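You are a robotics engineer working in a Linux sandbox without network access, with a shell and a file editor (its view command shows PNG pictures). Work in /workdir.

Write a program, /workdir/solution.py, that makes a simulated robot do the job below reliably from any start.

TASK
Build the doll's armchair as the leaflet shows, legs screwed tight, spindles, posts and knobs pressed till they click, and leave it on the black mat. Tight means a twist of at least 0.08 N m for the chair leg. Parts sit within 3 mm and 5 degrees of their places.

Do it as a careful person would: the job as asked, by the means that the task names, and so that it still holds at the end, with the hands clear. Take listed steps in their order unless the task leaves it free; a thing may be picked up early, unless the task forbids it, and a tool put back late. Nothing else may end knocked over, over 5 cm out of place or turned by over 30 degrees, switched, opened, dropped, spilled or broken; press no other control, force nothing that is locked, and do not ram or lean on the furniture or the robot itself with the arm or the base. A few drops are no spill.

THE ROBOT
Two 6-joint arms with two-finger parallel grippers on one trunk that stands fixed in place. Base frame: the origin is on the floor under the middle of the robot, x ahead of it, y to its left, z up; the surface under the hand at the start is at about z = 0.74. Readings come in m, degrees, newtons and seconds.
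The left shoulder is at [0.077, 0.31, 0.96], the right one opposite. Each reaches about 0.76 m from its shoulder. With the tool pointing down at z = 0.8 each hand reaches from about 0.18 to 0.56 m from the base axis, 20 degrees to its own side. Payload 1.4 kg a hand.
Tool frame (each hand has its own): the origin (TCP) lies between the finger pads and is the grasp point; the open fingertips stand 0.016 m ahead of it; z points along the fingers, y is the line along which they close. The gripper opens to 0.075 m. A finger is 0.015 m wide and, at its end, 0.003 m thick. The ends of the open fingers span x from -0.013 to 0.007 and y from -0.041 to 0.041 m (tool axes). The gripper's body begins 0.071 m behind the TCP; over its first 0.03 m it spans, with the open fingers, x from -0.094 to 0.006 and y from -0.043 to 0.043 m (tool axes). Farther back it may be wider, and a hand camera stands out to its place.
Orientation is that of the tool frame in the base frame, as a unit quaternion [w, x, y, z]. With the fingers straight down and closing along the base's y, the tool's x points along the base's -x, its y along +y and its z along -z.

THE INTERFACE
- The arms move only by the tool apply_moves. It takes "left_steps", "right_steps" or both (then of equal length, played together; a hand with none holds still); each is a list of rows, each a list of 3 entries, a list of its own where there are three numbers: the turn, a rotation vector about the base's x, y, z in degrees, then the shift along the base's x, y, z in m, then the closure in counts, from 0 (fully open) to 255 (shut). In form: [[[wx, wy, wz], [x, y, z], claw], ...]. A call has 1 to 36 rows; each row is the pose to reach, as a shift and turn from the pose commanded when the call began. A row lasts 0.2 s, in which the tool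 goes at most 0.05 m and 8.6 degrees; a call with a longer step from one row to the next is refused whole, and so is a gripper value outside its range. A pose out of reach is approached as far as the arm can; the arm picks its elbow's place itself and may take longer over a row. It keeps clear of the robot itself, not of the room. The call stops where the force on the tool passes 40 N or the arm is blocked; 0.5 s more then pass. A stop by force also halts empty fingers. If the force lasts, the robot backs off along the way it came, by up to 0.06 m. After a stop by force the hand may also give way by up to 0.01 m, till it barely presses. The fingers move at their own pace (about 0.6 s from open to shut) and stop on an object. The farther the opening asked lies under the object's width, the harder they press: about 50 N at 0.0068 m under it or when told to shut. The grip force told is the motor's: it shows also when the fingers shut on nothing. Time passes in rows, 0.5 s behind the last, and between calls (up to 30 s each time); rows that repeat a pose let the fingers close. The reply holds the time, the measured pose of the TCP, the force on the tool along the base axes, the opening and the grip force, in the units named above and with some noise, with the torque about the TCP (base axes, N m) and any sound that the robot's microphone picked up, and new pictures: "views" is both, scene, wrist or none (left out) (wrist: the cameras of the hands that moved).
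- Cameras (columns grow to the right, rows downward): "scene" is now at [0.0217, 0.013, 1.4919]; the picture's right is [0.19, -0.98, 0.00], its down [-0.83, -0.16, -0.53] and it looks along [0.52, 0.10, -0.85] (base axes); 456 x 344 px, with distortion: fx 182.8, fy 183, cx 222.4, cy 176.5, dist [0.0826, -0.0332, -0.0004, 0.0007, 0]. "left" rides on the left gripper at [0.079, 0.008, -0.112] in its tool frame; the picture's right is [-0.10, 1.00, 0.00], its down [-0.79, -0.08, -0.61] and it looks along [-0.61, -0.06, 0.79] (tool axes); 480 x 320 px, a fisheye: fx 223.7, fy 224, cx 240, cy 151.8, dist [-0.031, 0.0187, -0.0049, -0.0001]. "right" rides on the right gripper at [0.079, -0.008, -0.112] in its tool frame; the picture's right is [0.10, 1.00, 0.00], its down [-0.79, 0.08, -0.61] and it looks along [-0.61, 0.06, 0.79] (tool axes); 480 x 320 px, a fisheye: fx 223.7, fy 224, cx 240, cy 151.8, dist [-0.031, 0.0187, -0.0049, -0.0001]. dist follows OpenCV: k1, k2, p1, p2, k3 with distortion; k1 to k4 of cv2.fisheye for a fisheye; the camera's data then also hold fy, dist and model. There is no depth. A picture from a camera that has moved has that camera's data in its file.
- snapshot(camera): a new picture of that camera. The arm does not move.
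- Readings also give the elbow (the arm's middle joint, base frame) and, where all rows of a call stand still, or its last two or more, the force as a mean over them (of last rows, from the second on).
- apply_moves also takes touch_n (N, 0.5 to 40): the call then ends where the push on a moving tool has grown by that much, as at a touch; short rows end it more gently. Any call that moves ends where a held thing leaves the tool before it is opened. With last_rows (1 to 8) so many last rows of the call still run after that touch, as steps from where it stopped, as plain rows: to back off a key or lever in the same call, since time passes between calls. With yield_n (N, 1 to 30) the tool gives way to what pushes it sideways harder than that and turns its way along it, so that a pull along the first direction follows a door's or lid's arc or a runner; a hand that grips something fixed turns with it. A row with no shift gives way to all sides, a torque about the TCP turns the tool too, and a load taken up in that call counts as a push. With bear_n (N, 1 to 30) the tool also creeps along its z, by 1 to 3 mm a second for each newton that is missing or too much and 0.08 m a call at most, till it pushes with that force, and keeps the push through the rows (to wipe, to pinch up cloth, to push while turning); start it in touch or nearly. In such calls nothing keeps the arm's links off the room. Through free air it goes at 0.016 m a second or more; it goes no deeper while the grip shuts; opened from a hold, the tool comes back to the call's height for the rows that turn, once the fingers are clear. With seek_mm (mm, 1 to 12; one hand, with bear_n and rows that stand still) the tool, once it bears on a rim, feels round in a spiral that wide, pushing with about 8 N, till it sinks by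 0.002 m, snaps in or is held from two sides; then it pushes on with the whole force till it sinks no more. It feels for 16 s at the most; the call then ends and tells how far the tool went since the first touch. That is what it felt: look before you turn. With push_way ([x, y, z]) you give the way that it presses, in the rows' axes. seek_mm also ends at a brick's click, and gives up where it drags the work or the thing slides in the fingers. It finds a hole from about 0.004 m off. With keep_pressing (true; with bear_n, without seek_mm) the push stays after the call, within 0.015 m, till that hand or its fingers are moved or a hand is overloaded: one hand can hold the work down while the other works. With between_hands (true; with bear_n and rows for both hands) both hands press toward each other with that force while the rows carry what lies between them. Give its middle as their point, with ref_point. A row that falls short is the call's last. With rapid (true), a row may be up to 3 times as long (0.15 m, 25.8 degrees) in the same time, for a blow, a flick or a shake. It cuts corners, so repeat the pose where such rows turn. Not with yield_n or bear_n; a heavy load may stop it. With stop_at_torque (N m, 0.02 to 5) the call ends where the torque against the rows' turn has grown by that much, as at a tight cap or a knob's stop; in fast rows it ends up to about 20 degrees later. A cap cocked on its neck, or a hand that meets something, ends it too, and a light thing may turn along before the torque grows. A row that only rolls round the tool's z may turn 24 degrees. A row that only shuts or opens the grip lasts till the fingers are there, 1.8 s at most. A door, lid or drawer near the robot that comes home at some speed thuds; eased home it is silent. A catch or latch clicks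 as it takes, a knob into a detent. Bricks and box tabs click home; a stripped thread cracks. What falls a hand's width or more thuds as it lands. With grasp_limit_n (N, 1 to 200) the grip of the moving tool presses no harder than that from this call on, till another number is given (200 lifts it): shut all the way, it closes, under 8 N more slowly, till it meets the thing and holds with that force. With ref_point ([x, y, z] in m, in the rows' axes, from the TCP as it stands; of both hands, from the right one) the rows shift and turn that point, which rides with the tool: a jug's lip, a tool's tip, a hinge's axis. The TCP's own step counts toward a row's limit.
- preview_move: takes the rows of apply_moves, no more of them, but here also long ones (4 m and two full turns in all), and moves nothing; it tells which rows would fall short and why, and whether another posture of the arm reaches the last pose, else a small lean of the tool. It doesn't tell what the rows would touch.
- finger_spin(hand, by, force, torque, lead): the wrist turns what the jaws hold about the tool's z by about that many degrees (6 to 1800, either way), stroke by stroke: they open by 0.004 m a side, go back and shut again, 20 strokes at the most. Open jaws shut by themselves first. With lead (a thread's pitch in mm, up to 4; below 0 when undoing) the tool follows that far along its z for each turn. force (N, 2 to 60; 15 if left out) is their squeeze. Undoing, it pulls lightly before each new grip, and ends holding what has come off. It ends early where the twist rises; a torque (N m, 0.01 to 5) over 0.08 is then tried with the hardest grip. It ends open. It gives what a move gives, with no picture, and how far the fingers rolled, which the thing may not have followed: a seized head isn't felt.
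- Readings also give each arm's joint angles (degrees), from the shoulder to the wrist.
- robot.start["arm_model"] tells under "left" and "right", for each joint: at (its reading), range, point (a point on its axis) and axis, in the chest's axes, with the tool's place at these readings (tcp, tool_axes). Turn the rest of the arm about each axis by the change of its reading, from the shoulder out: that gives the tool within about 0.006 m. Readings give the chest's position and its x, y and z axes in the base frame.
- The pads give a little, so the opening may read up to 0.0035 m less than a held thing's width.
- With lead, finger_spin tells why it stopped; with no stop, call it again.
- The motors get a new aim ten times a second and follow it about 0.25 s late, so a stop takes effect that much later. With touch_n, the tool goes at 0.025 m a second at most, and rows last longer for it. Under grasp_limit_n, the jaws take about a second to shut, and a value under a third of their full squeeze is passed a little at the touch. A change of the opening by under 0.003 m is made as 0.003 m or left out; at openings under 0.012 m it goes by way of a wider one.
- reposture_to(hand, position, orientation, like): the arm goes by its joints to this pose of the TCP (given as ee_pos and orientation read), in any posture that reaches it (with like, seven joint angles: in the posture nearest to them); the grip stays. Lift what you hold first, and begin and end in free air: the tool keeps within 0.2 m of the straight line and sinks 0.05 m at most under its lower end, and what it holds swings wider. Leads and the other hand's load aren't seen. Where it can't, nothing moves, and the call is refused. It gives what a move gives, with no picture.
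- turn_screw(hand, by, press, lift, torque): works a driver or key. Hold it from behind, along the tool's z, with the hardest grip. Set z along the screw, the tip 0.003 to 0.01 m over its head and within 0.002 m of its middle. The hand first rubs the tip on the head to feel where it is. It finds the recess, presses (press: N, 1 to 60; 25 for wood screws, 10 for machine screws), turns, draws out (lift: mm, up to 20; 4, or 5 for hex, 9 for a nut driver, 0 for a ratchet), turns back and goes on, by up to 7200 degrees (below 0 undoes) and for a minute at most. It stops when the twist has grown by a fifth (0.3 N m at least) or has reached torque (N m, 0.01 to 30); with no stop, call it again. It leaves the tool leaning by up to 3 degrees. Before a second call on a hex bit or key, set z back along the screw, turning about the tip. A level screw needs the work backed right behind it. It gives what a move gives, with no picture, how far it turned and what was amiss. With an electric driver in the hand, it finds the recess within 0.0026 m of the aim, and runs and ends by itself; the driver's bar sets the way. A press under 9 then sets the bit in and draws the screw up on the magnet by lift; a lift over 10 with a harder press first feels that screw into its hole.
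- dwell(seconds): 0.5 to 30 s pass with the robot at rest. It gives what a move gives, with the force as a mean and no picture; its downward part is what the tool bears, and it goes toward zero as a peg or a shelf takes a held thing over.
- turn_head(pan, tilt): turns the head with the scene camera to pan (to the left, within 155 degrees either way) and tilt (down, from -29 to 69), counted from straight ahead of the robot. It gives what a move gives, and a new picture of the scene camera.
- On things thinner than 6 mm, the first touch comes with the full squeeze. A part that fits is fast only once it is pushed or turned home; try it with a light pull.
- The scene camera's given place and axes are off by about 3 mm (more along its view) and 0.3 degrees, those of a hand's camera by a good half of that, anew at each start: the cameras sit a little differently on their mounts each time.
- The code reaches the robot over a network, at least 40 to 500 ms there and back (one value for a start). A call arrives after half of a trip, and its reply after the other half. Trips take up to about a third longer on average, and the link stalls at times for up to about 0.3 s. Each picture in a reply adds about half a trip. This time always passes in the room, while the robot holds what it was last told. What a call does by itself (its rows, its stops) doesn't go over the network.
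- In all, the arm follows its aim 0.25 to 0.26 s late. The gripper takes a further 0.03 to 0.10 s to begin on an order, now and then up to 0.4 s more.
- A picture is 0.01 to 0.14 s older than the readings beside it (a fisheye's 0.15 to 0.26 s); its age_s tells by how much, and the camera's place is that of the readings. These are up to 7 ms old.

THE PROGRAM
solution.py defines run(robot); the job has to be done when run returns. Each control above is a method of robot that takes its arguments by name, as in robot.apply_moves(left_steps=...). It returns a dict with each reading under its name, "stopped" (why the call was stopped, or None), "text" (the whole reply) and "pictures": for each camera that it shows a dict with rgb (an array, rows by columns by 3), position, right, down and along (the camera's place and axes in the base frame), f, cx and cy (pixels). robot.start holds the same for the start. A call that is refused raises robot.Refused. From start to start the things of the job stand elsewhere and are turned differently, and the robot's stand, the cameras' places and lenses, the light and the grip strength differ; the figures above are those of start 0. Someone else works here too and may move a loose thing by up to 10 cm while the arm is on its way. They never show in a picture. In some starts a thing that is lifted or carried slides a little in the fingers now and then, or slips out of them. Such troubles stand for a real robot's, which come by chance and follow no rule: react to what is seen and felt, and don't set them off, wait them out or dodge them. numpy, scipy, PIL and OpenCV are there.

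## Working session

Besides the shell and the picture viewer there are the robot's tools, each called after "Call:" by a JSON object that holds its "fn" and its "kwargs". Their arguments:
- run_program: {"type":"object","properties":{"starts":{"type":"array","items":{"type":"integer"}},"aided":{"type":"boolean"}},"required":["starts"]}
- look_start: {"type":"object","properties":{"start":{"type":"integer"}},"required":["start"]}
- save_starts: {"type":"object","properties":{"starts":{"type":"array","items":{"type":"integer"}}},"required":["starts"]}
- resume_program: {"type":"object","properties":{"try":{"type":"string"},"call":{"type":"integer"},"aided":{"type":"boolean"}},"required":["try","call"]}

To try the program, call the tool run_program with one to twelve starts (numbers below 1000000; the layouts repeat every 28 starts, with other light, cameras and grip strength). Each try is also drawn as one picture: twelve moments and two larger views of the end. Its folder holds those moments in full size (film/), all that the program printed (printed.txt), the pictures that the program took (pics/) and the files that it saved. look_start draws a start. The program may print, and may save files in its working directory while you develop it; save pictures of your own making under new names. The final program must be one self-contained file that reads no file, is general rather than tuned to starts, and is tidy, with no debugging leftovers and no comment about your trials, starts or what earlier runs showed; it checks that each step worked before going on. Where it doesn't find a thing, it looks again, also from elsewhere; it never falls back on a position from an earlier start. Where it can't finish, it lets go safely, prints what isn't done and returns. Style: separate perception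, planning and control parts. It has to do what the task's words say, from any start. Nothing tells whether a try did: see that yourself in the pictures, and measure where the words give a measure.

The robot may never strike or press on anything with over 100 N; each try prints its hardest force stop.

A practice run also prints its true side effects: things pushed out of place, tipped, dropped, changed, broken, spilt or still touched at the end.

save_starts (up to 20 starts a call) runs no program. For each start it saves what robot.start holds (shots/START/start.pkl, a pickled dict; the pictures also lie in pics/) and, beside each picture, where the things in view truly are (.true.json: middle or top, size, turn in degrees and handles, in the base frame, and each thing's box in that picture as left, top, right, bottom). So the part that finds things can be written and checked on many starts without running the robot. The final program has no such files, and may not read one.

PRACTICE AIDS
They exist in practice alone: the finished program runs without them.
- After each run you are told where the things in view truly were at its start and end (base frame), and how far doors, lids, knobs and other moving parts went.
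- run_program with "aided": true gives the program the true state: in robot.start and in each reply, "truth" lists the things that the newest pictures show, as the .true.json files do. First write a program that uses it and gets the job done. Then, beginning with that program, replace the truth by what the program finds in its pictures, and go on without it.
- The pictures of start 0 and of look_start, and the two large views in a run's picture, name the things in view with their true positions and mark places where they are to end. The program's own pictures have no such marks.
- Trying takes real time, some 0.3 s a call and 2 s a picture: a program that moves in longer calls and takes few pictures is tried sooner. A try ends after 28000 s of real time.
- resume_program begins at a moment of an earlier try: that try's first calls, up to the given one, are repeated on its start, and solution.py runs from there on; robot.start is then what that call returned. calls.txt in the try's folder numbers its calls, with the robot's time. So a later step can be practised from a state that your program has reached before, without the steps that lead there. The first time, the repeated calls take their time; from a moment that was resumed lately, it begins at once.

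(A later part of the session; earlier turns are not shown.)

```bash
cd /workdir; cat src/h1_skills.py src/h2_finding.py
```

```text
# ======================================================================================
# Control: looking, travelling, taking hold and setting down.
# ======================================================================================

EMPTY_WIDTH = 0.003
LIGHT_SQUEEZE = 9
SURE = 0.5
HELD_UP = 0.018


class Lost(Stuck):
    """A part is not where it should be."""

    def __init__(self, part):
        super().__init__(f"the {part.name} is not where it should be", part)


def parking(hand):
    return tool_pose((0.22, 0.47 * hand.linkage.sign, 1.03), 30 * hand.linkage.sign, 30)


class Skills:
    def __init__(self, rig):
        self.rig, self.world, self.chair = rig, rig.world, rig.world.chair

    def look(self, cameras, *parts, least=FOUND):
        for part in self.world.track(self.rig.pictures(*cameras), parts, least):
            raise Lost(part)

    def eyes(self, hand, point):
        """A hand's camera, and the other's if that sees the point."""
        return [eye.side for eye in self.world.hands if eye is hand or eye.sees(point)]

    @staticmethod
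    def check(hand, stopped, goal=None):
        """After a move: make sure that the load is still there, that nothing stopped the hand, and that it got to its goal."""
        if hand.held and hand.width < EMPTY_WIDTH:
            raise Lost(hand.held)
        if stopped:
            raise (NoWay if "other arm" in stopped else Stuck)(f"the {hand.side} hand was stopped: {stopped}")
        if goal is not None and gap(hand.T, goal)[0] > HELD_UP:
            raise Stuck(f"the {hand.side} hand is held up")

    def glide(self, hand, *poses, step=0.008, free=True):
        self.check(hand, self.rig.glide(hand, *poses, step=step, free=free), poses[-1] if free else None)

    def travel(self, hand, T):
        """Take a hand to a pose by a free way. If there is none, the other hand is parked first."""
        other = self.world.other(hand)
        try:
            self.check(hand, self.rig.travel(hand, T), T)
        except NoWay:
            if other.held:
                raise
            self.check(other, self.rig.travel(other, parking(other)))
            self.check(hand, self.rig.travel(hand, T), T)

    def park(self, hand):
        if gap(hand.T, parking(hand))[0] > 0.03:
            self.travel(hand, parking(hand))

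    def make_way(self, hand, tools):
        """Park the other hand if it is near where this one is to go."""
        other = self.world.other(hand)
        space = Space(self.world, other)
        space.obstacles, space.floor = [thing for T in tools for thing in hand.body_at(T, FULL_OPENING)], []
        if space.clearance(other.q[None])[0] < 0.02:
            self.park(other)

    def post_watcher(self, hand, point, tools):
        """Bring the other hand's camera to where it sees a point from across this hand's line of sight, if there is such a place."""
        other = self.world.other(hand)
        bodies = [thing for T in tools for thing in hand.body_at(T, hand.width + 2 * RELEASE_GAP)]
        T = viewpoint(self.world, other, point, bodies + hand.things, across=point - hand.camera.position, part=hand.held)
        if T is not None:
            with contextlib.suppress(NoWay):
                self.travel(other, T)

    def take(self, hand, grip, part, gap=FINGER_GAP):
        """Bring the open fingers round a part, correcting the way by what the hand's camera sees, and shut them."""
        def tool(distance):
            return part.T @ grip.pose @ shift(z=-distance)

        self.make_way(hand, stations(tool(0), LIFT))
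        if hand.width > grip.width + 2 * gap + 0.004:
            self.rig.set_opening(hand, grip.width + 2 * gap)
        self.travel(hand, tool(BACK_OFF))
        self.rig.set_opening(hand, grip.width + 2 * gap)
        self.look([hand.side], part)
        self.glide(hand, tool(0.6 * BACK_OFF))
        self.look([hand.side], part, least=SURE if part.state == "loose" else FOUND)
        if gap < FINGER_GAP:
            self.rig.settle(hand, tool(0.6 * BACK_OFF), within=0.001, tries=3)
        self.glide(hand, tool(0.6 * BACK_OFF), tool(0))
        self.rig.settle(hand, tool(0), within=0.0015, slack=0.0015, tries=3)
        self.rig.shut(hand, FULL_SQUEEZE if grip.square else LIGHT_SQUEEZE)
        self.check_grip(hand, grip, part)
        part.taken_from, part.grip = part.T, grip
        part.attach(hand)
        part.local = shift(y=-carry(part.local, origin(grip.pose))[1]) @ part.local
        part.state, hand.held = "held", part
        part.doubt = 2 * part.drift() if grip.square else part.doubt_on_bench(tilt=3, yaw=15, xy=0.004, z=0.001)

    @staticmethod
    def check_grip(hand, grip, part):
        if not (-0.005 if grip.square else -0.55 * grip.width) < hand.width - grip.width < 0.003 + 0.003 * (not grip.square):
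            raise Lost(part)

    def take_as_planned(self, part, move):
        part.local = part.local @ inverse(part.T) @ move.source.pose
        self.take(move.hand, move.grip, part, move.source.gap)

    def pick_up(self, part, move):
        self.take_as_planned(part, move)
        self.glide(move.hand, shift(z=LIFT) @ move.hand.T, free=False)

    def release(self, part, gap, parent=None):
        """Open the fingers. The part stays where it is: on the bench, or on the chair."""
        hand = part.parent
        part.attach(parent)
        part.state, hand.held = "mounted" if parent else "loose", None
        part.doubt = 2 * part.drift()
        self.rig.set_opening(hand, hand.width + 2 * gap + 0.002)

    def withdraw(self, hand):
        T = Space(self.world, hand).withdrawal(hand.T)
        if T is not None:
            self.glide(hand, T, free=False)

    def leave(self, part, place, gap=FINGER_GAP):
        """Let go of a part that has landed, and take it to lie as it does at a place close by."""
        self.release(part, gap)
        part.local = shift(*(part.middle - carry(place, part.shapes[0].centre))[:2]) @ place

    def put_down(self, part, place):
        hand = part.parent
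        self.make_way(hand, stations(place @ inverse(part.local), LIFT))
        self.travel(hand, shift(z=LIFT) @ place @ inverse(part.local))
        self.world.track(self.rig.pictures(hand.side), [part] * part.grip.square)
        self.rig.settle(hand, shift(z=LIFT) @ place @ inverse(part.local), within=0.002, tries=3)
        self.glide(hand, shift(z=0.005) @ place @ inverse(part.local))
        self.glide(hand, shift(z=-0.001) @ place @ inverse(part.local), step=0.004, free=False)
        self.rig.exert(hand, later=True)
        self.leave(part, place)
        self.withdraw(hand)


# ======================================================================================
# Control: searching for the workplace and for the parts.
# ======================================================================================

RECOGNISED = 0.66
HEAD_POSES = [(0, 55), (-15, 62), (15, 48)]


class Finder(Skills):
    def scene_view(self):
        return self.world.view("scene", self.rig.pictures("scene")["scene"])

    def survey(self):
        """Find the workplace, how the cameras sit on the hands, and how far off the hands' readings are."""
        world, rig = self.world, self.rig
        for hand in world.hands:
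            rig.sweep(hand, [hand.joints_for(parking(hand))], 0.04)
        heads = iter(HEAD_POSES)
        while not world.survey(rig.pictures("scene")["scene"]):
            pan, tilt = next(heads, (None, None))
            if pan is None:
                raise Stuck("the workplace is not found")
            rig.call("turn_head", pan=pan, tilt=tilt)
        self.spot_chair()
        middle = world.station.position
        for hand in world.hands:
            for opening in (FULL_OPENING, 0.025):
                rig.set_opening(hand, opening)
                world.calibrate(hand, rig.pictures(hand.side)[hand.side])
            side = hand.linkage.sign
            for T in (tool_pose((middle[0] - 0.1, middle[1] + 0.15 * side, 0.97), -15 * side, 15),
                      tool_pose((middle[0] - 0.08, middle[1] + 0.03 * side, 0.9), -30 * side, 25)):
                self.travel(hand, T)
                self.look([hand.side])
            self.park(hand)

    def recognise(self, part, view, guesses):
        """Whether a view shows a part, and no other of the same wood, about one of these poses. If not, the old belief stays."""
        belief, least = (part.state, part.parent, part.local, part.doubt), RECOGNISED
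        alike = {other.name: other for other in self.world.parts
                 if other.state == "unseen" and other.name != part.name and other.shapes[0].material == part.shapes[0].material}
        for other in alike.values() if guesses else []:
            part.state = "unseen"
            rivals = self.world.candidates(other, view, carry(guesses[0], part.shapes[0].centre), 0.03)[:1]
            least = max(least, self.world.identify(other, view, rivals) if rivals else 0)
            other.state = "unseen"
        if guesses and self.world.identify(part, view, guesses) > least:
            return True
        part.state, part.parent, part.local, part.doubt = belief
        return False

    def spot_chair(self):
        """Search for the chair without moving a hand. Tells whether it was found."""
        pictures = self.rig.pictures("scene", *[hand.side for hand in self.world.hands if hand.sees(self.chair.middle, 0.45)])
        self.world.track(pictures)
        return self.world.locate_chair([self.world.view(name, picture) for name, picture in pictures.items()])

    def peer(self, point, distance, across=None, part=None):
        """Bring a free hand's camera to where it sees a point well. Gives that hand, or None."""
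        for hand in sorted(self.world.hands, key=lambda hand: length(point - hand.linkage.foot)):
            T = None if hand.held else viewpoint(self.world, hand, point, None, distance, across, part)
            if T is not None:
                with contextlib.suppress(NoWay):
                    self.travel(hand, T)
                    return hand
        return None

    def close_view(self, point, distance, across=None, part=None):
        """A view of a point from a hand's camera, in which the landmarks are where they should be; None if there is none."""
        hand = self.peer(point, distance, across, part)
        for _ in range(2) if hand else ():
            pictures = self.rig.pictures(hand.side)
            self.world.track(pictures)
            view = self.world.view(hand.side, pictures[hand.side])
            if not self.world.belies(view):
                return view
            hand.shunned.append(hand.q)
            self.rig.call("dwell", seconds=1)
        return None

    def inspect(self, part, guess):
        """Look closely at where a part seems to lie, until it is seen from its side. Tells whether it is there."""
        shape, seen = part.shapes[0], False
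        for _ in range(3):
            point = carry(guess, shape.centre)
            view = self.close_view(point, 0.13 + shape.radius, guess[:3, :3] @ part.lengthwise, part)
            if view is None or not self.recognise(part, view, self.world.candidates(part, view, point, 0.04)[:1]):
                break
            guess, seen = part.T, True
            if abs(unit(point - view.position) @ guess[:3, :3] @ part.lengthwise) < 0.55:
                break
        return seen

    def views_of_bench(self, part):
        """Ever more views to search for a part in: from the head, and then from the hands, until all of the bench is shown.

        The hands look first at what is hidden from the head, and near where the part was last or where its like lie.
        """
        alike = [other.position for other in self.world.parts if other.name == part.name and other.state == "loose"]
        near = part.middle if part.taken_from is not None else alike[0] if alike else self.world.station.position
        for hand in self.world.hands:
            if not hand.held:
                self.park(hand)
        view, spots = self.scene_view(), self.world.bench_spots()
        shown = view.bares(spots - (0, 0, 0.005), self.world.scene(view))
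        spots = spots[np.argsort(np.linalg.norm((spots - near)[:, :2], axis=1) + 0.35 * shown)]
        yield view
        while len(spots):
            view, distances = self.close_view(spots[0], 0.22), np.linalg.norm(spots - spots[0], axis=1)
            if view is None:
                spots = spots[distances > 0.04]
                continue
            shown = view.bares(spots - (0, 0, 0.005), self.world.scene(view)) & (np.linalg.norm(spots - view.position, axis=1) < 0.38)
            spots = spots[~shown & (distances > 0.02)]
            yield view

    def search(self, part, views):
        """Inspect the places where some views seem to show a part, new places first. Tells whether it was found."""
        tried = []

        def visits(guess):
            return sum(length(carry(guess, part.shapes[0].centre) - carry(other, part.shapes[0].centre)) < 0.02 for other in tried)

        for view in views:
            for guess in sorted(self.world.candidates(part, view)[:12], key=visits)[:3]:
                if visits(guess) < 2:
                    tried.append(guess)
                    if self.inspect(part, guess):
                        return True
        return False

    def find(self, part):
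        if not self.search(part, self.views_of_bench(part)):
            raise Stuck(f"the {part.name} is not found")

    def find_chair(self):
        """Search for the chair, and make sure from close by of how it lies."""
        if self.spot_chair() or any(self.world.locate_chair([view]) for view in self.views_of_bench(self.chair)):
            self.peer(self.chair.middle, 0.26, part=self.chair)
            if self.spot_chair():
                return
        raise Stuck("the chair is not found")

    def find_loose_parts(self, thoroughly=False):
        """Look for the parts that have not been seen, and for those that have gone from where they lay."""
        for hand in self.world.hands:
            self.park(hand)
        view = self.scene_view()
        for part in sorted(self.world.parts[1:], key=lambda part: -np.ptp(part.shapes[0].probes[:, :3], axis=0).prod()):
            if part.state == "loose" and self.world.is_gone(part, view):
                part.state, part.taken_from = "unseen", part.T
            if part.state == "unseen" and not self.search(part, [view]) and (thoroughly or part.name != "knob"):
                self.search(part, self.views_of_bench(part))

    def find_in_hand(self, part):
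        """Find how a part has slid and swung between the fingers."""
        hand = part.parent
        self.post_watcher(hand, part.middle, [])
        pictures = self.rig.pictures(*self.eyes(hand, part.middle))
        self.world.find_between_pads(part, pictures, (0, 15, -15, 30, -30, 50, -50, 75, -75), (0, 0.01, -0.01))

    def is_in_place(self, part):
        """Whether a part that was missed in its rack or on the chair is there after all, seen from another side."""
        nearest = min(self.world.hands, key=lambda hand: length(hand.position - part.middle))
        hand = self.peer(part.middle, 0.2, part.middle - nearest.camera.position, part)
        parts = [part, self.chair] if part.state == "mounted" else [part]
        return hand is not None and part not in self.world.track(self.rig.pictures(hand.side), parts)

    def find_again(self, part):
        if part.state == "held":
            self.find_in_hand(part)
        elif part is self.chair:
            self.find_chair()
        elif not (self.inspect(part, part.T) if part.state == "loose" else part.state != "unseen" and self.is_in_place(part)):
            part.attach(None)
            part.state, part.turned, part.done, part.taken_from = "unseen", 0.0, False, part.T
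            self.find(part)
```

```bash
cd /workdir; sed -n 425,465p /tmp/m21.txt | cut -c1-230
```

```text
[477 1039s w201] CHECKPOINT ## mounted arm
[480 1046s w203] look 0.86/677 | r  r[-0.11 -0.07 -0.08] t[ 0.6  0.9 -0.5] | crest 0.69 r[-0.01 -0.01 -0.1 ] t[-0.3  0.8 -0.1]
[481 1049s w203] right [ 0.357  -0.2345  0.7798] q [ 23.  14. 150. -14. -27.  38.] lag [-0.6  0.6 -1.1 -0.4  0.8 -0.8] F [0. 0. 0.] M [0. 0. 0.] w 38.3 miss [-0.   0.3 -0.1] [-0.2 -0.   0.1]
[482 1049s w203] look 0.85/735 | r  r[-0.1  -0.01  0.08] t[-0.9  0.2  0.3] | crest 0.70 r[ 0.01 -0.01 -0.02] t[0.  0.1 0. ]
[483 1053s w203] right [ 0.3742 -0.242   0.7577] q [ 20.  22. 148. -21. -26.  35.] lag [-0.6  0.5 -1.  -0.3  0.8 -0.7] F [0. 0. 0.] M [0. 0. 0.] w 38.3 miss [ 0.1  0.1 -0.2] [-0.1 -0.   0. ]
[483 1053s w203]   settle True [ 0.1  0.1 -0.2]
[484 1054s w203] ##  took right  crest held [ 0.347 -0.23   0.753] x-113 z[0. 0. 1.] lean 40 w 19.7
[485 1057s w203] right [ 0.3743 -0.2419  0.7922] q [ 20.  13. 146. -10. -26.  35.] lag [-0.5 -0.6 -1.1  1.1  0.6 -0.7] F [0. 0. 0.] M [0. 0. 0.] w 19.7 miss [ 0.1  0.1 -0.4] [0. 0. 0.]
[490 1075s w205] look 0.91/586 0.81/544 | l  r[ 0.04 -0.14 -0.08] t[-0.   0.3  0.1] | r  r[-0.08 -0.09  0.01] t[ 0.9 -0.2 -0.6] | crest 0.79 r[-0.3  -1.33  0.08] t[ 0.5 -0.4 -0.2] | seat 0.91 r[ 0.02 -0.   -0.02] t[-0.7  0.8  0. ]
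[491 1079s w206] right [ 0.4772 -0.0154  1.0554] q [ 30.  32.  51.  61.  19. -23.] lag [-0.4 -0.2  0.  -0.2  0.6  0.4] F [0. 0. 0.] M [0. 0. 0.] w 19.7 miss [-1.4  0.7 -0.5] [-0.   0.   0.2]
[493 1080s w207] look 0.91/591 0.82/546 | l  r[ 0.   -0.03  0.  ] t[ 0.2 -0.   0. ] | r  r[ 0.17 -0.13  0.15] t[-0.5 -0.7 -0.1] | crest 0.80 r[ 0.02 -0.34 -0.01] t[ 0.2 -0.   0.1] | seat 0.93 r[-0.    0.01 -0.21] t[ 0.   0.2 -0.1]
[495 1083s w207]   settle True crest pins [[-0.3, 63.5, 41.1], [-0.2, -64.5, 41.2]] tilt [-0. -0.  0.] F [0. 0. 0.] click False
[496 1086s w207] right [ 0.4782 -0.0164  1.0434] q [ 30.  31.  56.  57.  20. -23.] lag [-0.5 -0.3  0.1 -0.3  0.6  0.5] F [0. 0. 0.] M [0. 0. 0.] w 19.7 miss [-0.5 -0.2 -0.4] [-0.  0.  0.]
[496 1086s w207]   rel crest pins [[-0.4, 63.5, 30.6], [-0.3, -64.5, 30.7]] tilt [-0.1  0.   0. ] F [0. 0. 0.] click False
[496 1086s w207] ##  engaged 38.0 crest pins [[-0.4, 63.5, 30.6], [-0.3, -64.5, 30.7]] tilt [-0.1  0.   0. ] F [0. 0. 0.] click False
[497 1089s w207] right [ 0.4783 -0.0164  1.0275] q [ 30.  30.  61.  53.  20. -23.] lag [-0.5 -0.3  0.2 -0.3  0.6  0.5] F [0. 0. 0.] M [0. 0. 0.] w 19.7 miss [-0.4 -0.2 -0.3] [-0.  0.  0.]
[497 1089s w207]   rel crest pins [[-0.3, 63.6, 14.6], [-0.2, -64.4, 14.7]] tilt [-0.1  0.   0. ] F [0. 0. 0.] click False
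[499 1090s w208] look 0.88/561 0.79/593 | l  r[-0.01 -0.   -0.  ] t[-0.  -0.  -0.1] | r  r[ 0.08 -0.02  0.12] t[-0.2 -0.4  0.1] | crest 0.76 r[ 0.01 -0.06  0.  ] t[ 0.  0. -0.] | seat 0.88 r[ 0.03 -0.02  0.15] t[-0.3 -0.1 -0.1]
[499 1090s w208]   settle True crest pins [[0.6, 63.9, 14.7], [0.0, -64.1, 14.8]] tilt [-0.1 -0.  -0.3] F [0. 0. 0.] click False
[500 1093s w208] right [ 0.4779 -0.0162  1.0154] q [ 30.  29.  65.  50.  20. -23.] lag [-0.5 -0.3  0.2 -0.3  0.6 -0.5] F [0. 0. 0.] M [0. 0. 0.] w 19.7 miss [-0.5 -0.1 -0.3] [ 0.   0.1 -0.1]
[500 1093s w208]   rel crest pins [[-0.4, 63.7, 2.6], [-0.6, -64.3, 2.8]] tilt [-0.1  0.1 -0.1] F [0. 0. 0.] click False
[500 1093s w208] ##  engaged 10.0 crest pins [[-0.4, 63.7, 2.6], [-0.6, -64.3, 2.8]] tilt [-0.1  0.1 -0.1] F [0. 0. 0.] click False
[501 1095s w208] right [ 0.478  -0.0162  1.0114] q [ 30.  29.  66.  49.  20. -23.] lag [-0.5 -0.4  0.3 -0.3  0.6 -0.8] F [0. 0. 0.] M [0. 0. 0.] w 19.7 miss [-0.4 -0.1 -0.3] [-0.   0.1 -0. ]
[501 1095s w208]   rel crest pins [[-0.3, 63.7, -1.4], [-0.3, -64.3, -1.2]] tilt [-0.1  0.  -0. ] F [0. 0. 0.] click False
[504 1102s w208] right [ 0.4616 -0.0461  1.0515] q [ 27.  24.  65.  56.  21. -25.] lag [-0.5 -0.3 -1.4  1.2  0.6 -0.8] F [0. 0. 0.] M [0. 0. 0.] w 31.9 miss [-0.2 -0.   0. ] [ 0. -0. -0.]
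[506 1103s w209] look 0.68/543 0.59/526 | l  r[ 0.   -0.01  0.01] t[0.1 0.1 0.1] | r  r[0.02 0.09 0.  ] t[ 0.1  0.2 -0.2] | crest 0.18 r[ 0.94 -5.02  1.42] t[-1.9 -0.2  2.4] | seat 0.56 r[0.07 0.04 0.22] t[ 0.1 -0.   0.1]
[506 1103s w209] look 0.68/541 0.62/513 | l  r[ 0.   -0.01  0.01] t[0.  0.1 0.1] | r  r[ 0.01  0.09 -0.  ] t[ 0.1  0.2 -0.1] | crest 0.20 r[ 1.04 -1.68  1.7 ] t[-3.2 -0.5  2.1] | seat 0.58 r[0.07 0.04 0.21] t[ 0.1 -0.   0.1]
[506 1103s w210] look 0.68/545 0.49/516 | l  r[-0.   -0.02  0.01] t[ 0.2 -0.  -0.1] | r  r[-0.13  0.1   0.02] t[ 0.  -1.1  0.2] | seat 0.50 r[-0.04 -0.32 -0.37] t[ 0.2  0.3 -0.1]
Trouble: the crest is not where it should be
[506 1103s w210] ## TROUBLE the crest is not where it should be look < verify < insert < mount < persist
[509 1109s w210] right [ 0.4461 -0.0765  1.0915] q [ 24.  21.  60.  66.  23. -28.] lag [-0.5 -0.3 -1.5  1.2  0.6 -0.8] F [0. 0. 0.] M [0. 0. 0.] w 31.9 miss [-0.3 -0.1  0. ] [ 0. -0. -0.]
[511 1113s w210] look 0.55/711 | r  r[ 0.04 -0.   -0.06] t[ 0.9  0.8 -0. ] | crest 0.04 r[ 0.34 -0.47 -0.14] t[-0.1 -0.  -3.2] | seat 0.47 r[0.09 0.13 0.51] t[ 0.9 -0.6  0. ]
[511 1113s w211] look 0.55/713 | r  r[ 0.04 -0.   -0.06] t[ 0.9  0.8 -0. ] | crest 0.03 r[ 0.34 -0.93 -0.11] t[-0.1 -0.2 -2.9] | seat 0.46 r[0.09 0.13 0.52] t[ 1.  -0.6  0. ]
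[511 1113s w211] look 0.54/724 | r  r[ 0.04 -0.   -0.07] t[ 0.9  0.8 -0. ] | seat 0.46 r[0.09 0.14 0.54] t[ 1.  -0.6  0. ]
[516 1131s w213] look 0.97/227 | r  r[ 0.07  0.03 -0.08] t[-1.2  0.5  1.1]
[518 1134s w214] look 0.95/354 | r  r[0.   0.27 0.14] t[ 0.9 -0.2 -0.7]
[518 1134s w215] identify 0.79 crest loose [ 0.46  -0.047  0.755] x150 z[0. 0. 1.]
[518 1134s w215] ##  inspect [ 0.46  -0.042  0.752] True crest loose [ 0.46  -0.047  0.755] x150 z[0. 0. 1.]
Trouble: no way to bring the crest to its place
[518 1134s w225] ## TROUBLE no way to bring the crest to its place plan_carry < bring < mount < persist
[522 1140s w226] look 0.97/213 | r  r[0.14 0.09 0.04] t[-0.6  0.6  0.5]
```

```bash
cd /workdir; cat src/d_world.py
```

```text
# ======================================================================================
# Perception: what the program believes about its hands, the workplace and the parts.
# ======================================================================================

BACKLASH = vec(0.13, 0.06, 0.06, 0.1, 0.1, 0.08)
USUAL_POSTURE = vec(0, 30, 90, 30, 0, 0)
STRETCHED = vec(0, 70, 20, 50, 0, 0)
FOUND = 0.45


def widen(doubt, more):
    return np.linalg.cholesky(doubt @ doubt.T + more @ more.T + 1e-14 * np.eye(6))


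class Misreading:
    """A Kalman filter for how far a hand truly is from where its motors read it, as a twist in the tool's axes."""

    LOCAL = spread(tilt=0.25, yaw=0.25, xy=0.0012, z=0.0012)
    TOOL = spread(tilt=2.5, yaw=2.5, xy=0.002, z=0.002)
    BASE = spread(tilt=0.3, yaw=0.4, xy=0.003, z=0.002)
    RANGE = 25.0

    def __init__(self, linkage):
        self.linkage, self.last = linkage, USUAL_POSTURE
        self.mean = np.zeros(self.features(self.last).shape[1])
        self.covariance = np.eye(len(self.mean))

    def features(self, q):
        """How the twist depends on the unknowns, at some joint angles or at each of a stack."""
        T, J, angle = self.linkage.tool(q), self.linkage.jacobian(q), np.radians(q)
        of_base, to_tool, of_tool = (np.tile(np.eye(6), q.shape[:-1] + (1, 1)) for _ in range(3))
        of_base[..., 3:, :3] = np.cross((origin(T) - self.linkage.foot)[..., None, :], np.eye(3))
        to_tool[..., :3, :3] = to_tool[..., 3:, 3:] = T[..., :3, :3].swapaxes(-1, -2)
        per_degree = np.radians(to_tool @ J)
        waves = [0.6 + 0 * q, 0.6 * np.sin(angle), 0.6 * np.cos(angle), 0.25 * np.sin(2 * angle), 0.25 * np.cos(2 * angle),
                 1.2 * J[..., 5, :]]
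        return np.concatenate([of_tool @ self.LOCAL, of_tool @ self.TOOL, to_tool @ of_base @ self.BASE]
                              + [per_degree * wave[..., None, :] for wave in waves], -1)

    def _kept(self, q):
        """How much of each unknown carries over from the last posture to these joint angles."""
        kept = np.ones(q.shape[:-1] + self.mean.shape)
        kept[..., :6] = 0.97 * np.exp(-np.linalg.norm(q - self.last, axis=-1, keepdims=True) / self.RANGE)
        return kept

    def _moved_to(self, q):
        kept = self._kept(q)
        return kept * self.mean, np.outer(kept, kept) * self.covariance + np.diag(1 - kept ** 2)

    def twist(self, q):
        return (self.features(q) @ (self._kept(q) * self.mean)[..., None])[..., 0]

    def doubt(self, q):
        H = self.features(q)
        return np.linalg.cholesky(H @ self._moved_to(q)[1] @ H.T)

    def learn(self, q, twist, doubt):
        """Take over what a picture made of the expected twist."""
        H, (mean, covariance) = self.features(q), self._moved_to(q)
        before = H @ covariance @ H.T
        gain = covariance @ H.T @ np.linalg.inv(before)
        self.mean = mean + gain @ (twist - H @ mean)
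        self.covariance = covariance - gain @ (before - doubt @ doubt.T) @ gain.T
        self.last = q


class Hand(Frame):
    """An arm and its gripper. The frame is the true pose of the tool."""

    def __init__(self, side, reply):
        super().__init__(np.eye(4))
        self.side, self.linkage = side, Linkage(side)
        self.misreading = Misreading(self.linkage)
        self.held, self.q, self.shunned, self.wariness = None, None, [], 0.0
        self.read(reply)
        mount = inverse(self.reading) @ View.reported(reply["pictures"][side])
        self.camera = Frame(mount, spread(0.2, 0.2, 0.0018, 0.0018), self)

    def read(self, reply):
        quaternion = np.roll(reply[self.side + "_orientation"], -1)
        motors = self.linkage.joints(pose(reply[self.side + "_ee_pos"], Rotation.from_quat(quaternion).as_matrix()))
        self.q = motors if self.q is None else np.clip(self.q, motors - BACKLASH, motors + BACKLASH)
        self.reading = self.linkage.tool(self.q)
        self.width = reply[self.side + "_gripper_width"]
        self.local, self.doubt = self.reading @ self.error_at(self.q), self.misreading.doubt(self.q)
        self.things = self.body(self, self.q, self.width)

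    def body(self, tool, q, width):
        """The fingers, the housing, the camera's case and the links, for a tool frame and its joint angles."""
        frames = self.linkage.links(q)
        things = [Thing("finger", shapes, shift(y=sign * width / 2), parent=tool) for sign, shapes in FINGERS.items()]
        things += [Thing("housing", HOUSING, np.eye(4), parent=tool), Thing("camera", CAMERA, np.eye(4), parent=tool)]
        return things + [Thing("link", shapes, frames[joint] @ place) for joint, place, shapes in LINKS]

    def body_at(self, T, width):
        return self.body(Frame(T), self.rough_joints(T), width)

    def sees(self, point, within=0.35):
        sight = carry(inverse(self.camera.T), point)
        return length(sight) < within and angle_between(sight, vec(0, 0, 1)) < 45

    def learn(self):
        self.misreading.learn(self.q, twist_of(inverse(self.reading) @ self.local), self.doubt)

    def error_at(self, q):
        return pose_of(self.misreading.twist(q))

    def rough_joints(self, T):
        """About what the joints read when the tool is truly at this pose, or at each of a stack."""
        return self.linkage.joints(T @ inverse(self.error_at(USUAL_POSTURE)))

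    def joints_for(self, T):
        q = self.rough_joints(T)
        for _ in range(2):
            q = self.linkage.joints(T @ inverse(self.error_at(np.where(np.isnan(q), STRETCHED, q))))
        return q


class Part(Thing):
    """A part of the kit. Its state is unseen, racked, loose, held or mounted.

    It is done once it is fast in its place. It is elusive if it has just been missed although it was there.
    """

    def __init__(self, name, local=None, parent=None, state="unseen"):
        super().__init__(name, SHAPES[name], np.eye(4) if local is None else local, np.zeros((6, 6)), parent)
        self.state = state
        self.turned, self.pressed, self.done, self.elusive, self.taken_from, self.grip = 0.0, 0, False, False, None, None

    @property
    def middle(self):
        return carry(self.T, self.shapes[0].centre)

    @property
    def lengthwise(self):
        return np.eye(3)[np.ptp(self.shapes[0].probes[:, :3], axis=0).argmax()]

    @property
    def pins(self):
        """The points at which the part meets the chair, in its own axes."""
        return vec([shape.centre for shape in self.shapes if isinstance(shape, Hole) and shape.normal[2] < 0] or [(0, 0, 0)])

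    def doubt_on_bench(self, **sizes):
        return seen_from(pose(-self.middle) @ self.T, spread(**sizes))

    def drift(self):
        """How the part may have moved unseen since the last picture."""
        if self.state == "held":
            turned = 4.0 if self.name == "knob" else 1.0 if self.name == "seat" else 0.35
            return seen_from(self.local, np.diag(np.r_[np.radians([turned, max(turned, 1.0), turned]), 0.0008, 0.0002, 0.0008]))
        if self.state == "loose":
            return self.doubt_on_bench(tilt=0.1, yaw=max(1.0, 0.09 / self.shapes[0].radius), xy=0.0015, z=0.0002)
        return spread(tilt=0.4, xy=0.0004, z=0.0002)


class World:
    def __init__(self, reply):
        self.hands = [Hand(side, reply) for side in ("left", "right")]
        self.station = Frame(shift(z=TABLE))
        self.head = None
        self.mat, self.bench, self.border = (Thing(name, shapes, np.eye(4), parent=self.station) for name, shapes in
                                             (("mat", MAT), ("bench", BENCH), ("border", BENCH_BORDER)))
        self.leaflet = Thing("leaflet", LEAFLET, shift(0.17), parent=self.station)
        self.pedestal = Thing("pedestal", PEDESTAL, np.eye(4))
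        self.racks, self.parts = [], [Part(name) for name in ("seat", "arm", "arm", "crest", "knob", "knob")]
        self.chair = self.parts[0]
        for middle, (depth, width, height), foot, pitch, rods in RACKS:
            rack = Thing("rack", [Board(oblong(depth, width), 0, height, "rack")], shift(*millimetres(middle)), parent=self.station)
            self.racks.append(rack)
            self.parts += [Part(name, pose(millimetres(0, pitch * (i - (len(rods) - 1) / 2), foot)), rack, "racked")
                           for i, name in enumerate(rods)]

    def other(self, hand):
        return self.hands[hand is self.hands[0]]

    def assembly(self, part):
        """A part and all that is mounted on it."""
        return [other for other in self.parts if part in other.lineage()]

    def balls(self, part):
        """Balls that stand for a part and all that is mounted on it, in its own axes."""
        return np.vstack([carry_probes(inverse(part.T) @ other.T, other.probes) for other in self.assembly(part)])

    def hand_for(self, name):
        """The hand on the side where the spare parts of a kind are."""
        sides = [part.position[1] for part in self.parts if part.name == name and part.state in ("racked", "loose")]
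        return self.hands[bool(sum(sides) < 0)]

    def occupant(self, seating):
        """The part that is in a place on the chair, home or not; None if there is none."""
        for part in self.parts:
            if part.name == seating.name and part.state in ("held", "mounted"):
                offset = carry(inverse(self.chair.T @ seating.pose), part.position)
                if length(offset[:2]) < 0.012 and offset[2] < seating.mouths[0] - 0.003:
                    return part
        return None

    def surroundings(self):
        fixtures = [self.mat, self.bench, self.border, self.leaflet, self.pedestal] + self.racks
        return fixtures + [part for part in self.parts if part.state != "unseen"]

    def foreseen(self):
        """The world as it may be near the end: the racks are empty, and the chair stands anywhere on the mat."""
        later, chair = copy.copy(self), Part("seat", self.station.T, state="loose")
        chair.shapes = CHAIR_ROOM
        later.parts = [chair] + [part for part in self.parts[1:] if part.state == "loose"]
        return later

    def scene(self, view):
        """All that may show in a view."""
        return self.surroundings() + view.bodies

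    def view(self, name, picture):
        """A view. That of a hand's camera holds only until a hand is moved; that of the scene camera keeps."""
        if name == "scene":
            view = View(picture, np.eye(4), parent=self.head)
            view.bodies = [thing for hand in self.hands for thing in hand.body(Frame(hand.T), hand.q, hand.width)]
        else:
            view = View(picture, np.eye(4), parent=self.hands[name == "right"].camera)
            view.bodies = [thing for hand in self.hands for thing in hand.things if (thing.name, hand.side) != ("camera", name)]
        return view

    def landmarks(self):
        return [self.mat, self.bench] + self.racks + [part for part in self.parts if part.state == "racked"]

    def belies(self, view):
        """Whether a view does not show the landmarks where they should be, as when the hand was still swaying."""
        share, count = Outline(view, self.landmarks(), self.scene(view)).support()
        return share < 0.3 and count > 40

    def match(self, views, hands, subjects):
        """Fit hands and parts to views."""
        matched = self.landmarks()
        matched += [part for part in self.parts if part not in matched and any(s in part.lineage() for s in subjects)]
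        return fit(hands + subjects, [(view, matched, self.scene(view)) for view in views])

    def track(self, pictures, subjects=(), least=FOUND):
        """Bring the hands and these parts up to date with new pictures. Gives the parts that are not about where they were."""
        views, subjects = [self.view(name, picture) for name, picture in pictures.items()], list(subjects)
        hands = [hand for hand in self.hands if any(hand in frame.lineage() for frame in views + subjects)]
        priors = [(frame, frame.local, frame.doubt) for frame in hands + subjects]
        missing = []
        for boldness in (1, 6, 0) if priors else ():
            for frame, local, doubt in priors:
                frame.local = local
                frame.doubt = doubt if frame in hands else widen(doubt, frame.drift() * (boldness if frame in missing else 1))
            sought = [part for part in subjects if boldness or part not in missing]
            outlines = self.match(views, hands, sought)
            if boldness:
                missing = [part for part in sought if share_found(outlines, self.assembly(part)) < least / (1 + part.elusive)]
            if not missing:
                break
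        for hand in hands:
            hand.learn()
        return missing

    def calibrate(self, hand, picture):
        """Find how a camera sits on its hand, from the fingers in its picture."""
        view = self.view(hand.side, picture)
        tips = [Thing("finger", finger.shapes[:2], finger.local, parent=hand) for finger in hand.things[:2]]
        return fit([hand.camera], [(view, tips, self.scene(view))])

    def survey(self, picture):
        """Find the workplace and the leaflet in a picture of the scene camera. Tells whether that worked."""
        self.head = Frame(View.reported(picture), spread(0.3, 0.3, 0.003, 0.005))
        view = self.view("scene", picture)
        self.station.local, self.station.doubt = pose(find_mat(view)), spread(yaw=2, xy=0.008)
        found = fit([self.head, self.station], [(view, self.landmarks(), self.scene(view))], 4)[0].support()[0] > 0.5
        tried = []
        for y, yaw in itertools.product((-0.08, 0, 0.08), (-9, 9)):
            self.leaflet.local, self.leaflet.doubt = shift(0.215, y) @ turn(z=yaw), spread(yaw=5, xy=0.03)
            outline = fit([self.leaflet], [(view, [self.leaflet], self.scene(view))], 4)[0]
            tried.append((np.prod(outline.support()), self.leaflet.local))
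        self.leaflet.local = max(tried, key=lambda trial: trial[0])[1]
        return found

    def evidence(self, view, part, name=None):
        """Where a view shows the material of a part, or that of the parts of some name on it."""
        scene = [thing for thing in self.scene(view) if thing not in self.assembly(part)] + [Thing("beyond", BEYOND_BENCH, self.station.T)]
        return Evidence(view, scene, SHAPES[name or part.name][0], TABLE + 0.01)

    def is_gone(self, part, view):
        """Whether a view shows bare bench where a loose part is believed to lie."""
        return self.evidence(view, part).likeness(part.shapes[0], part.T[None])[0] < -0.3

    def on_bench(self, points, margin=0.0):
        local = carry(inverse(self.station.T), points)[..., :2]
        return ((local > BENCH_SPAN[0] + margin) & (local < BENCH_SPAN[1] - margin)).all(-1)

    def bench_spots(self):
        """Points all over the bench in front of the leaflet at which a small part may lie."""
        spots = carry(self.station.T, [(x, y, 0.01) for x in np.arange(-0.21, 0.3, 0.015) for y in np.arange(-0.465, 0.47, 0.015)])
        free = np.min([thing.clearance(spots) for thing in self.surroundings()], axis=0) > 0.007
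        behind, beside, _ = carry(inverse(self.leaflet.T), spots).T
        return spots[free & ((behind < 0) | (np.abs(beside) > 0.22))]

    def floor_at(self, point):
        return MAT_TOP if np.abs(carry(inverse(self.station.T), point)[:2]).max() < MAT_SIDE / 2 else TABLE

    def stands_on_mat(self):
        feet = carry(inverse(self.station.T) @ self.chair.T, millimetres([(x, y, -118) for x, y in STUDS]))
        return self.chair.T[2, 2] > 0.99 and np.abs(feet[:, :2]).max() < MAT_SIDE / 2 - 0.005

    def have_room(self, part, points):
        """At which of some points the middle of a part would not be inside something else."""
        others = self.racks + [other for other in self.parts if other.state != "unseen" and other is not part]
        return np.min([other.clearance(points) for other in others], axis=0) > 0.004

    def guesses(self, part, evidence, near=None, within=1.0):
        """The likeliest ways for a part to lie where a view shows its material."""
        shape, found = part.shapes[0], []
        for rank, rest in enumerate(RESTS[part.name]):
            spots = evidence.view.on_level(evidence.pixels, TABLE + carry(rest, shape.centre)[2])
            spots = spots[self.on_bench(spots) & (near is None or np.linalg.norm((spots - near)[:, :2], axis=1) < within)]
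            pitch = max(0.003, shape.radius / 18)
            spots = spots[np.unique(np.round(spots / pitch), axis=0, return_index=True)[1]]
            spots = spots[self.have_room(part, spots)]
            yaws = turns(2, np.arange(0, 180, 7.5 if shape.radius > 0.02 else 45))
            for some in np.array_split(spots, 1 + len(spots) // 100) if len(spots) else []:
                poses = (np.array([shift(x, y, self.floor_at((x, y, 0))) for x, y, _ in some])[:, None] @ yaws @ rest).reshape(-1, 4, 4)
                scores = evidence.likeness(shape, poses) - 0.02 * rank - 0.1 * ~self.on_bench(origin(poses), 0.025)
                found += [(scores[i], poses[i]) for i in scores.reshape(len(some), -1).argmax(1) + len(yaws) * np.arange(len(some))]
        return sorted(found, key=lambda guess: -guess[0])

    def candidates(self, part, view, near=None, within=1.0):
        """Poses at distinct places where a view seems to show a part, the likeliest first."""
        found, middle = [], part.shapes[0].centre
        for score, T in self.guesses(part, self.evidence(view, part), near, within):
            if score > 0.3 and all(length(carry(T, middle) - carry(other, middle)) > 0.018 for other in found):
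                found.append(T)
        return found

    def identify(self, part, view, guesses):
        """Try the ways in which a part may lie about some guessed poses, and keep the one that suits the view best.

        Gives the share of its outline that is found then.
        """
        shape, tried = part.shapes[0], []
        sizes = np.ptp(shape.probes[:, :3], axis=0)
        step, doubt = (180, 4) if sizes.max() > 2 * np.median(sizes) else (30, 10)
        part.state = "loose"
        for guess, (rank, rest) in itertools.product(guesses, enumerate(RESTS[part.name])):
            middle, along = carry(guess, shape.centre), heading(rest[:3, :3] @ part.lengthwise)
            for yaw in heading(guess[:3, :3] @ part.lengthwise) + np.arange(0, 360, 360 if upright_turning(part, rest) else step):
                stand = Frame(shift(*middle[:2], self.floor_at(middle)) @ turn(z=yaw), spread(yaw=doubt, xy=0.005))
                stand.doubt[3, 3] *= 2.5 if step == 180 else 1
                part.parent, part.local = stand, turn(z=-along) @ rest
                share, count = fit([stand], [(view, [part], self.scene(view))], 4)[0].support()
                share *= self.have_room(part, part.middle[None])[0]
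                tried.append(((share - 0.5 - 0.03 * (rank > 0)) * count, share * count / (count + 2), part.T))
        _, share, part.local = max(tried, key=lambda trial: trial[0])
        part.parent = None
        part.doubt = part.drift()
        return share

    def find_between_pads(self, part, pictures, swings, slides):
        """Find how a held part has swung and slid, from guesses at both. Tells whether it was found; if not, the old belief stays."""
        views, parts, before = [self.view(name, picture) for name, picture in pictures.items()], self.assembly(part), part.local
        tried = [(FOUND, before)]
        for angle, x, z in itertools.product(swings, slides, slides):
            part.local = shift(x, 0, z) @ turn(y=angle) @ before
            part.doubt = seen_from(part.local, np.diag(np.r_[np.radians([3, 6, 3]), 0.006, 0.0005, 0.006]))
            tried.append((share_found(fit([part], [(view, parts, self.scene(view)) for view in views], 4), parts), part.local))
        share, part.local = max(tried, key=lambda trial: trial[0])
        part.doubt = 2 * part.drift()
        return share > FOUND

    def chair_rests(self):
        """The ways in which the chair can lie; it has more of them once it has its legs."""
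        count, sides = len(self.assembly(self.chair)), [turn(x=180 - SIDE_ANGLE) @ turn(z=yaw) for yaw in (0, 90)]
        attitudes = [turn(x=180)] * (count <= 5) + [np.eye(4)] * (count >= 5) + sides * (count == 5)
        return [resting(self.balls(self.chair), SHAPES["seat"][0].centre, T) for T in attitudes]

    def chair_guesses(self, views):
        """Distinct poses in which the chair would best cover what some views show of its woods."""
        seat, found = SHAPES["seat"][0], []
        legs = [carry(part.local, part.probes[:, :3]) for part in self.assembly(self.chair) if part.name == "leg"]
        rim = halo(seat)[np.abs(halo(seat)[:, 2] - seat.centre[2]) < 0.008]
        woods = [(self.evidence(view, self.chair), self.evidence(view, self.chair, "leg")) for view in views]
        for rest in self.chair_rests():
            spots = np.vstack([dark.view.on_level(dark.pixels, MAT_TOP + carry(rest, seat.centre)[2]) for dark, _ in woods])
            spots = np.unique(np.round(spots[self.on_bench(spots, 0.05), :2] / 0.01), axis=0) * 0.01
            places = np.array([shift(x, y, MAT_TOP) for x, y in spots]).reshape(-1, 4, 4)
            for yaw in range(0, 360, 10) if len(places) else []:
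                poses = places @ turn(z=yaw) @ rest
                scores = sum(dark.filling(0.9 * seat.probes[:, :3], poses) - 0.5 * dark.filling(rim, poses)
                             + (light.filling(np.vstack(legs), poses) if legs else 0) for dark, light in woods)
                found.append((scores.max(), poses[scores.argmax()]))
        guesses = []
        for _, T in sorted(found, key=lambda guess: -guess[0]):
            if all(gap(T, other)[0] > 0.02 or gap(T, other)[1] > 15 for other in guesses) and len(guesses) < 12:
                guesses += [T, T @ turn(z=180)]
        return guesses

    def locate_chair(self, views):
        """Search some views for the chair, best liking it turned as before. Tells whether it was found; if not, the old belief stays."""
        chair, parts, before = self.chair, self.assembly(self.chair), self.chair.local
        tried, guesses = [(0.0, chair.state, before)], [before] * (chair.state != "unseen") + self.chair_guesses(views)
        chair.state = "loose"
        for chair.local in guesses:
            chair.doubt = chair.doubt_on_bench(tilt=1.5 * (abs(chair.T[2, 2]) < 0.9) + 0.2, yaw=5, xy=0.007, z=0.0015)
            outlines = fit([chair], [(view, parts, self.scene(view)) for view in views], 4)
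            share = share_found(outlines, parts) - 0.04 * gap(before, chair.local)[1] / 180
            tried.append(((share - FOUND) * sum(len(outline.points) for outline in outlines), "loose", chair.local))
        merit, chair.state, chair.local = max(tried, key=lambda trial: trial[0])
        chair.doubt = 2 * chair.drift()
        return merit > 0


def upright_turning(part, T):
    return isinstance(part.shapes[0], Turning) and abs(T[2, 2]) > 0.9
```

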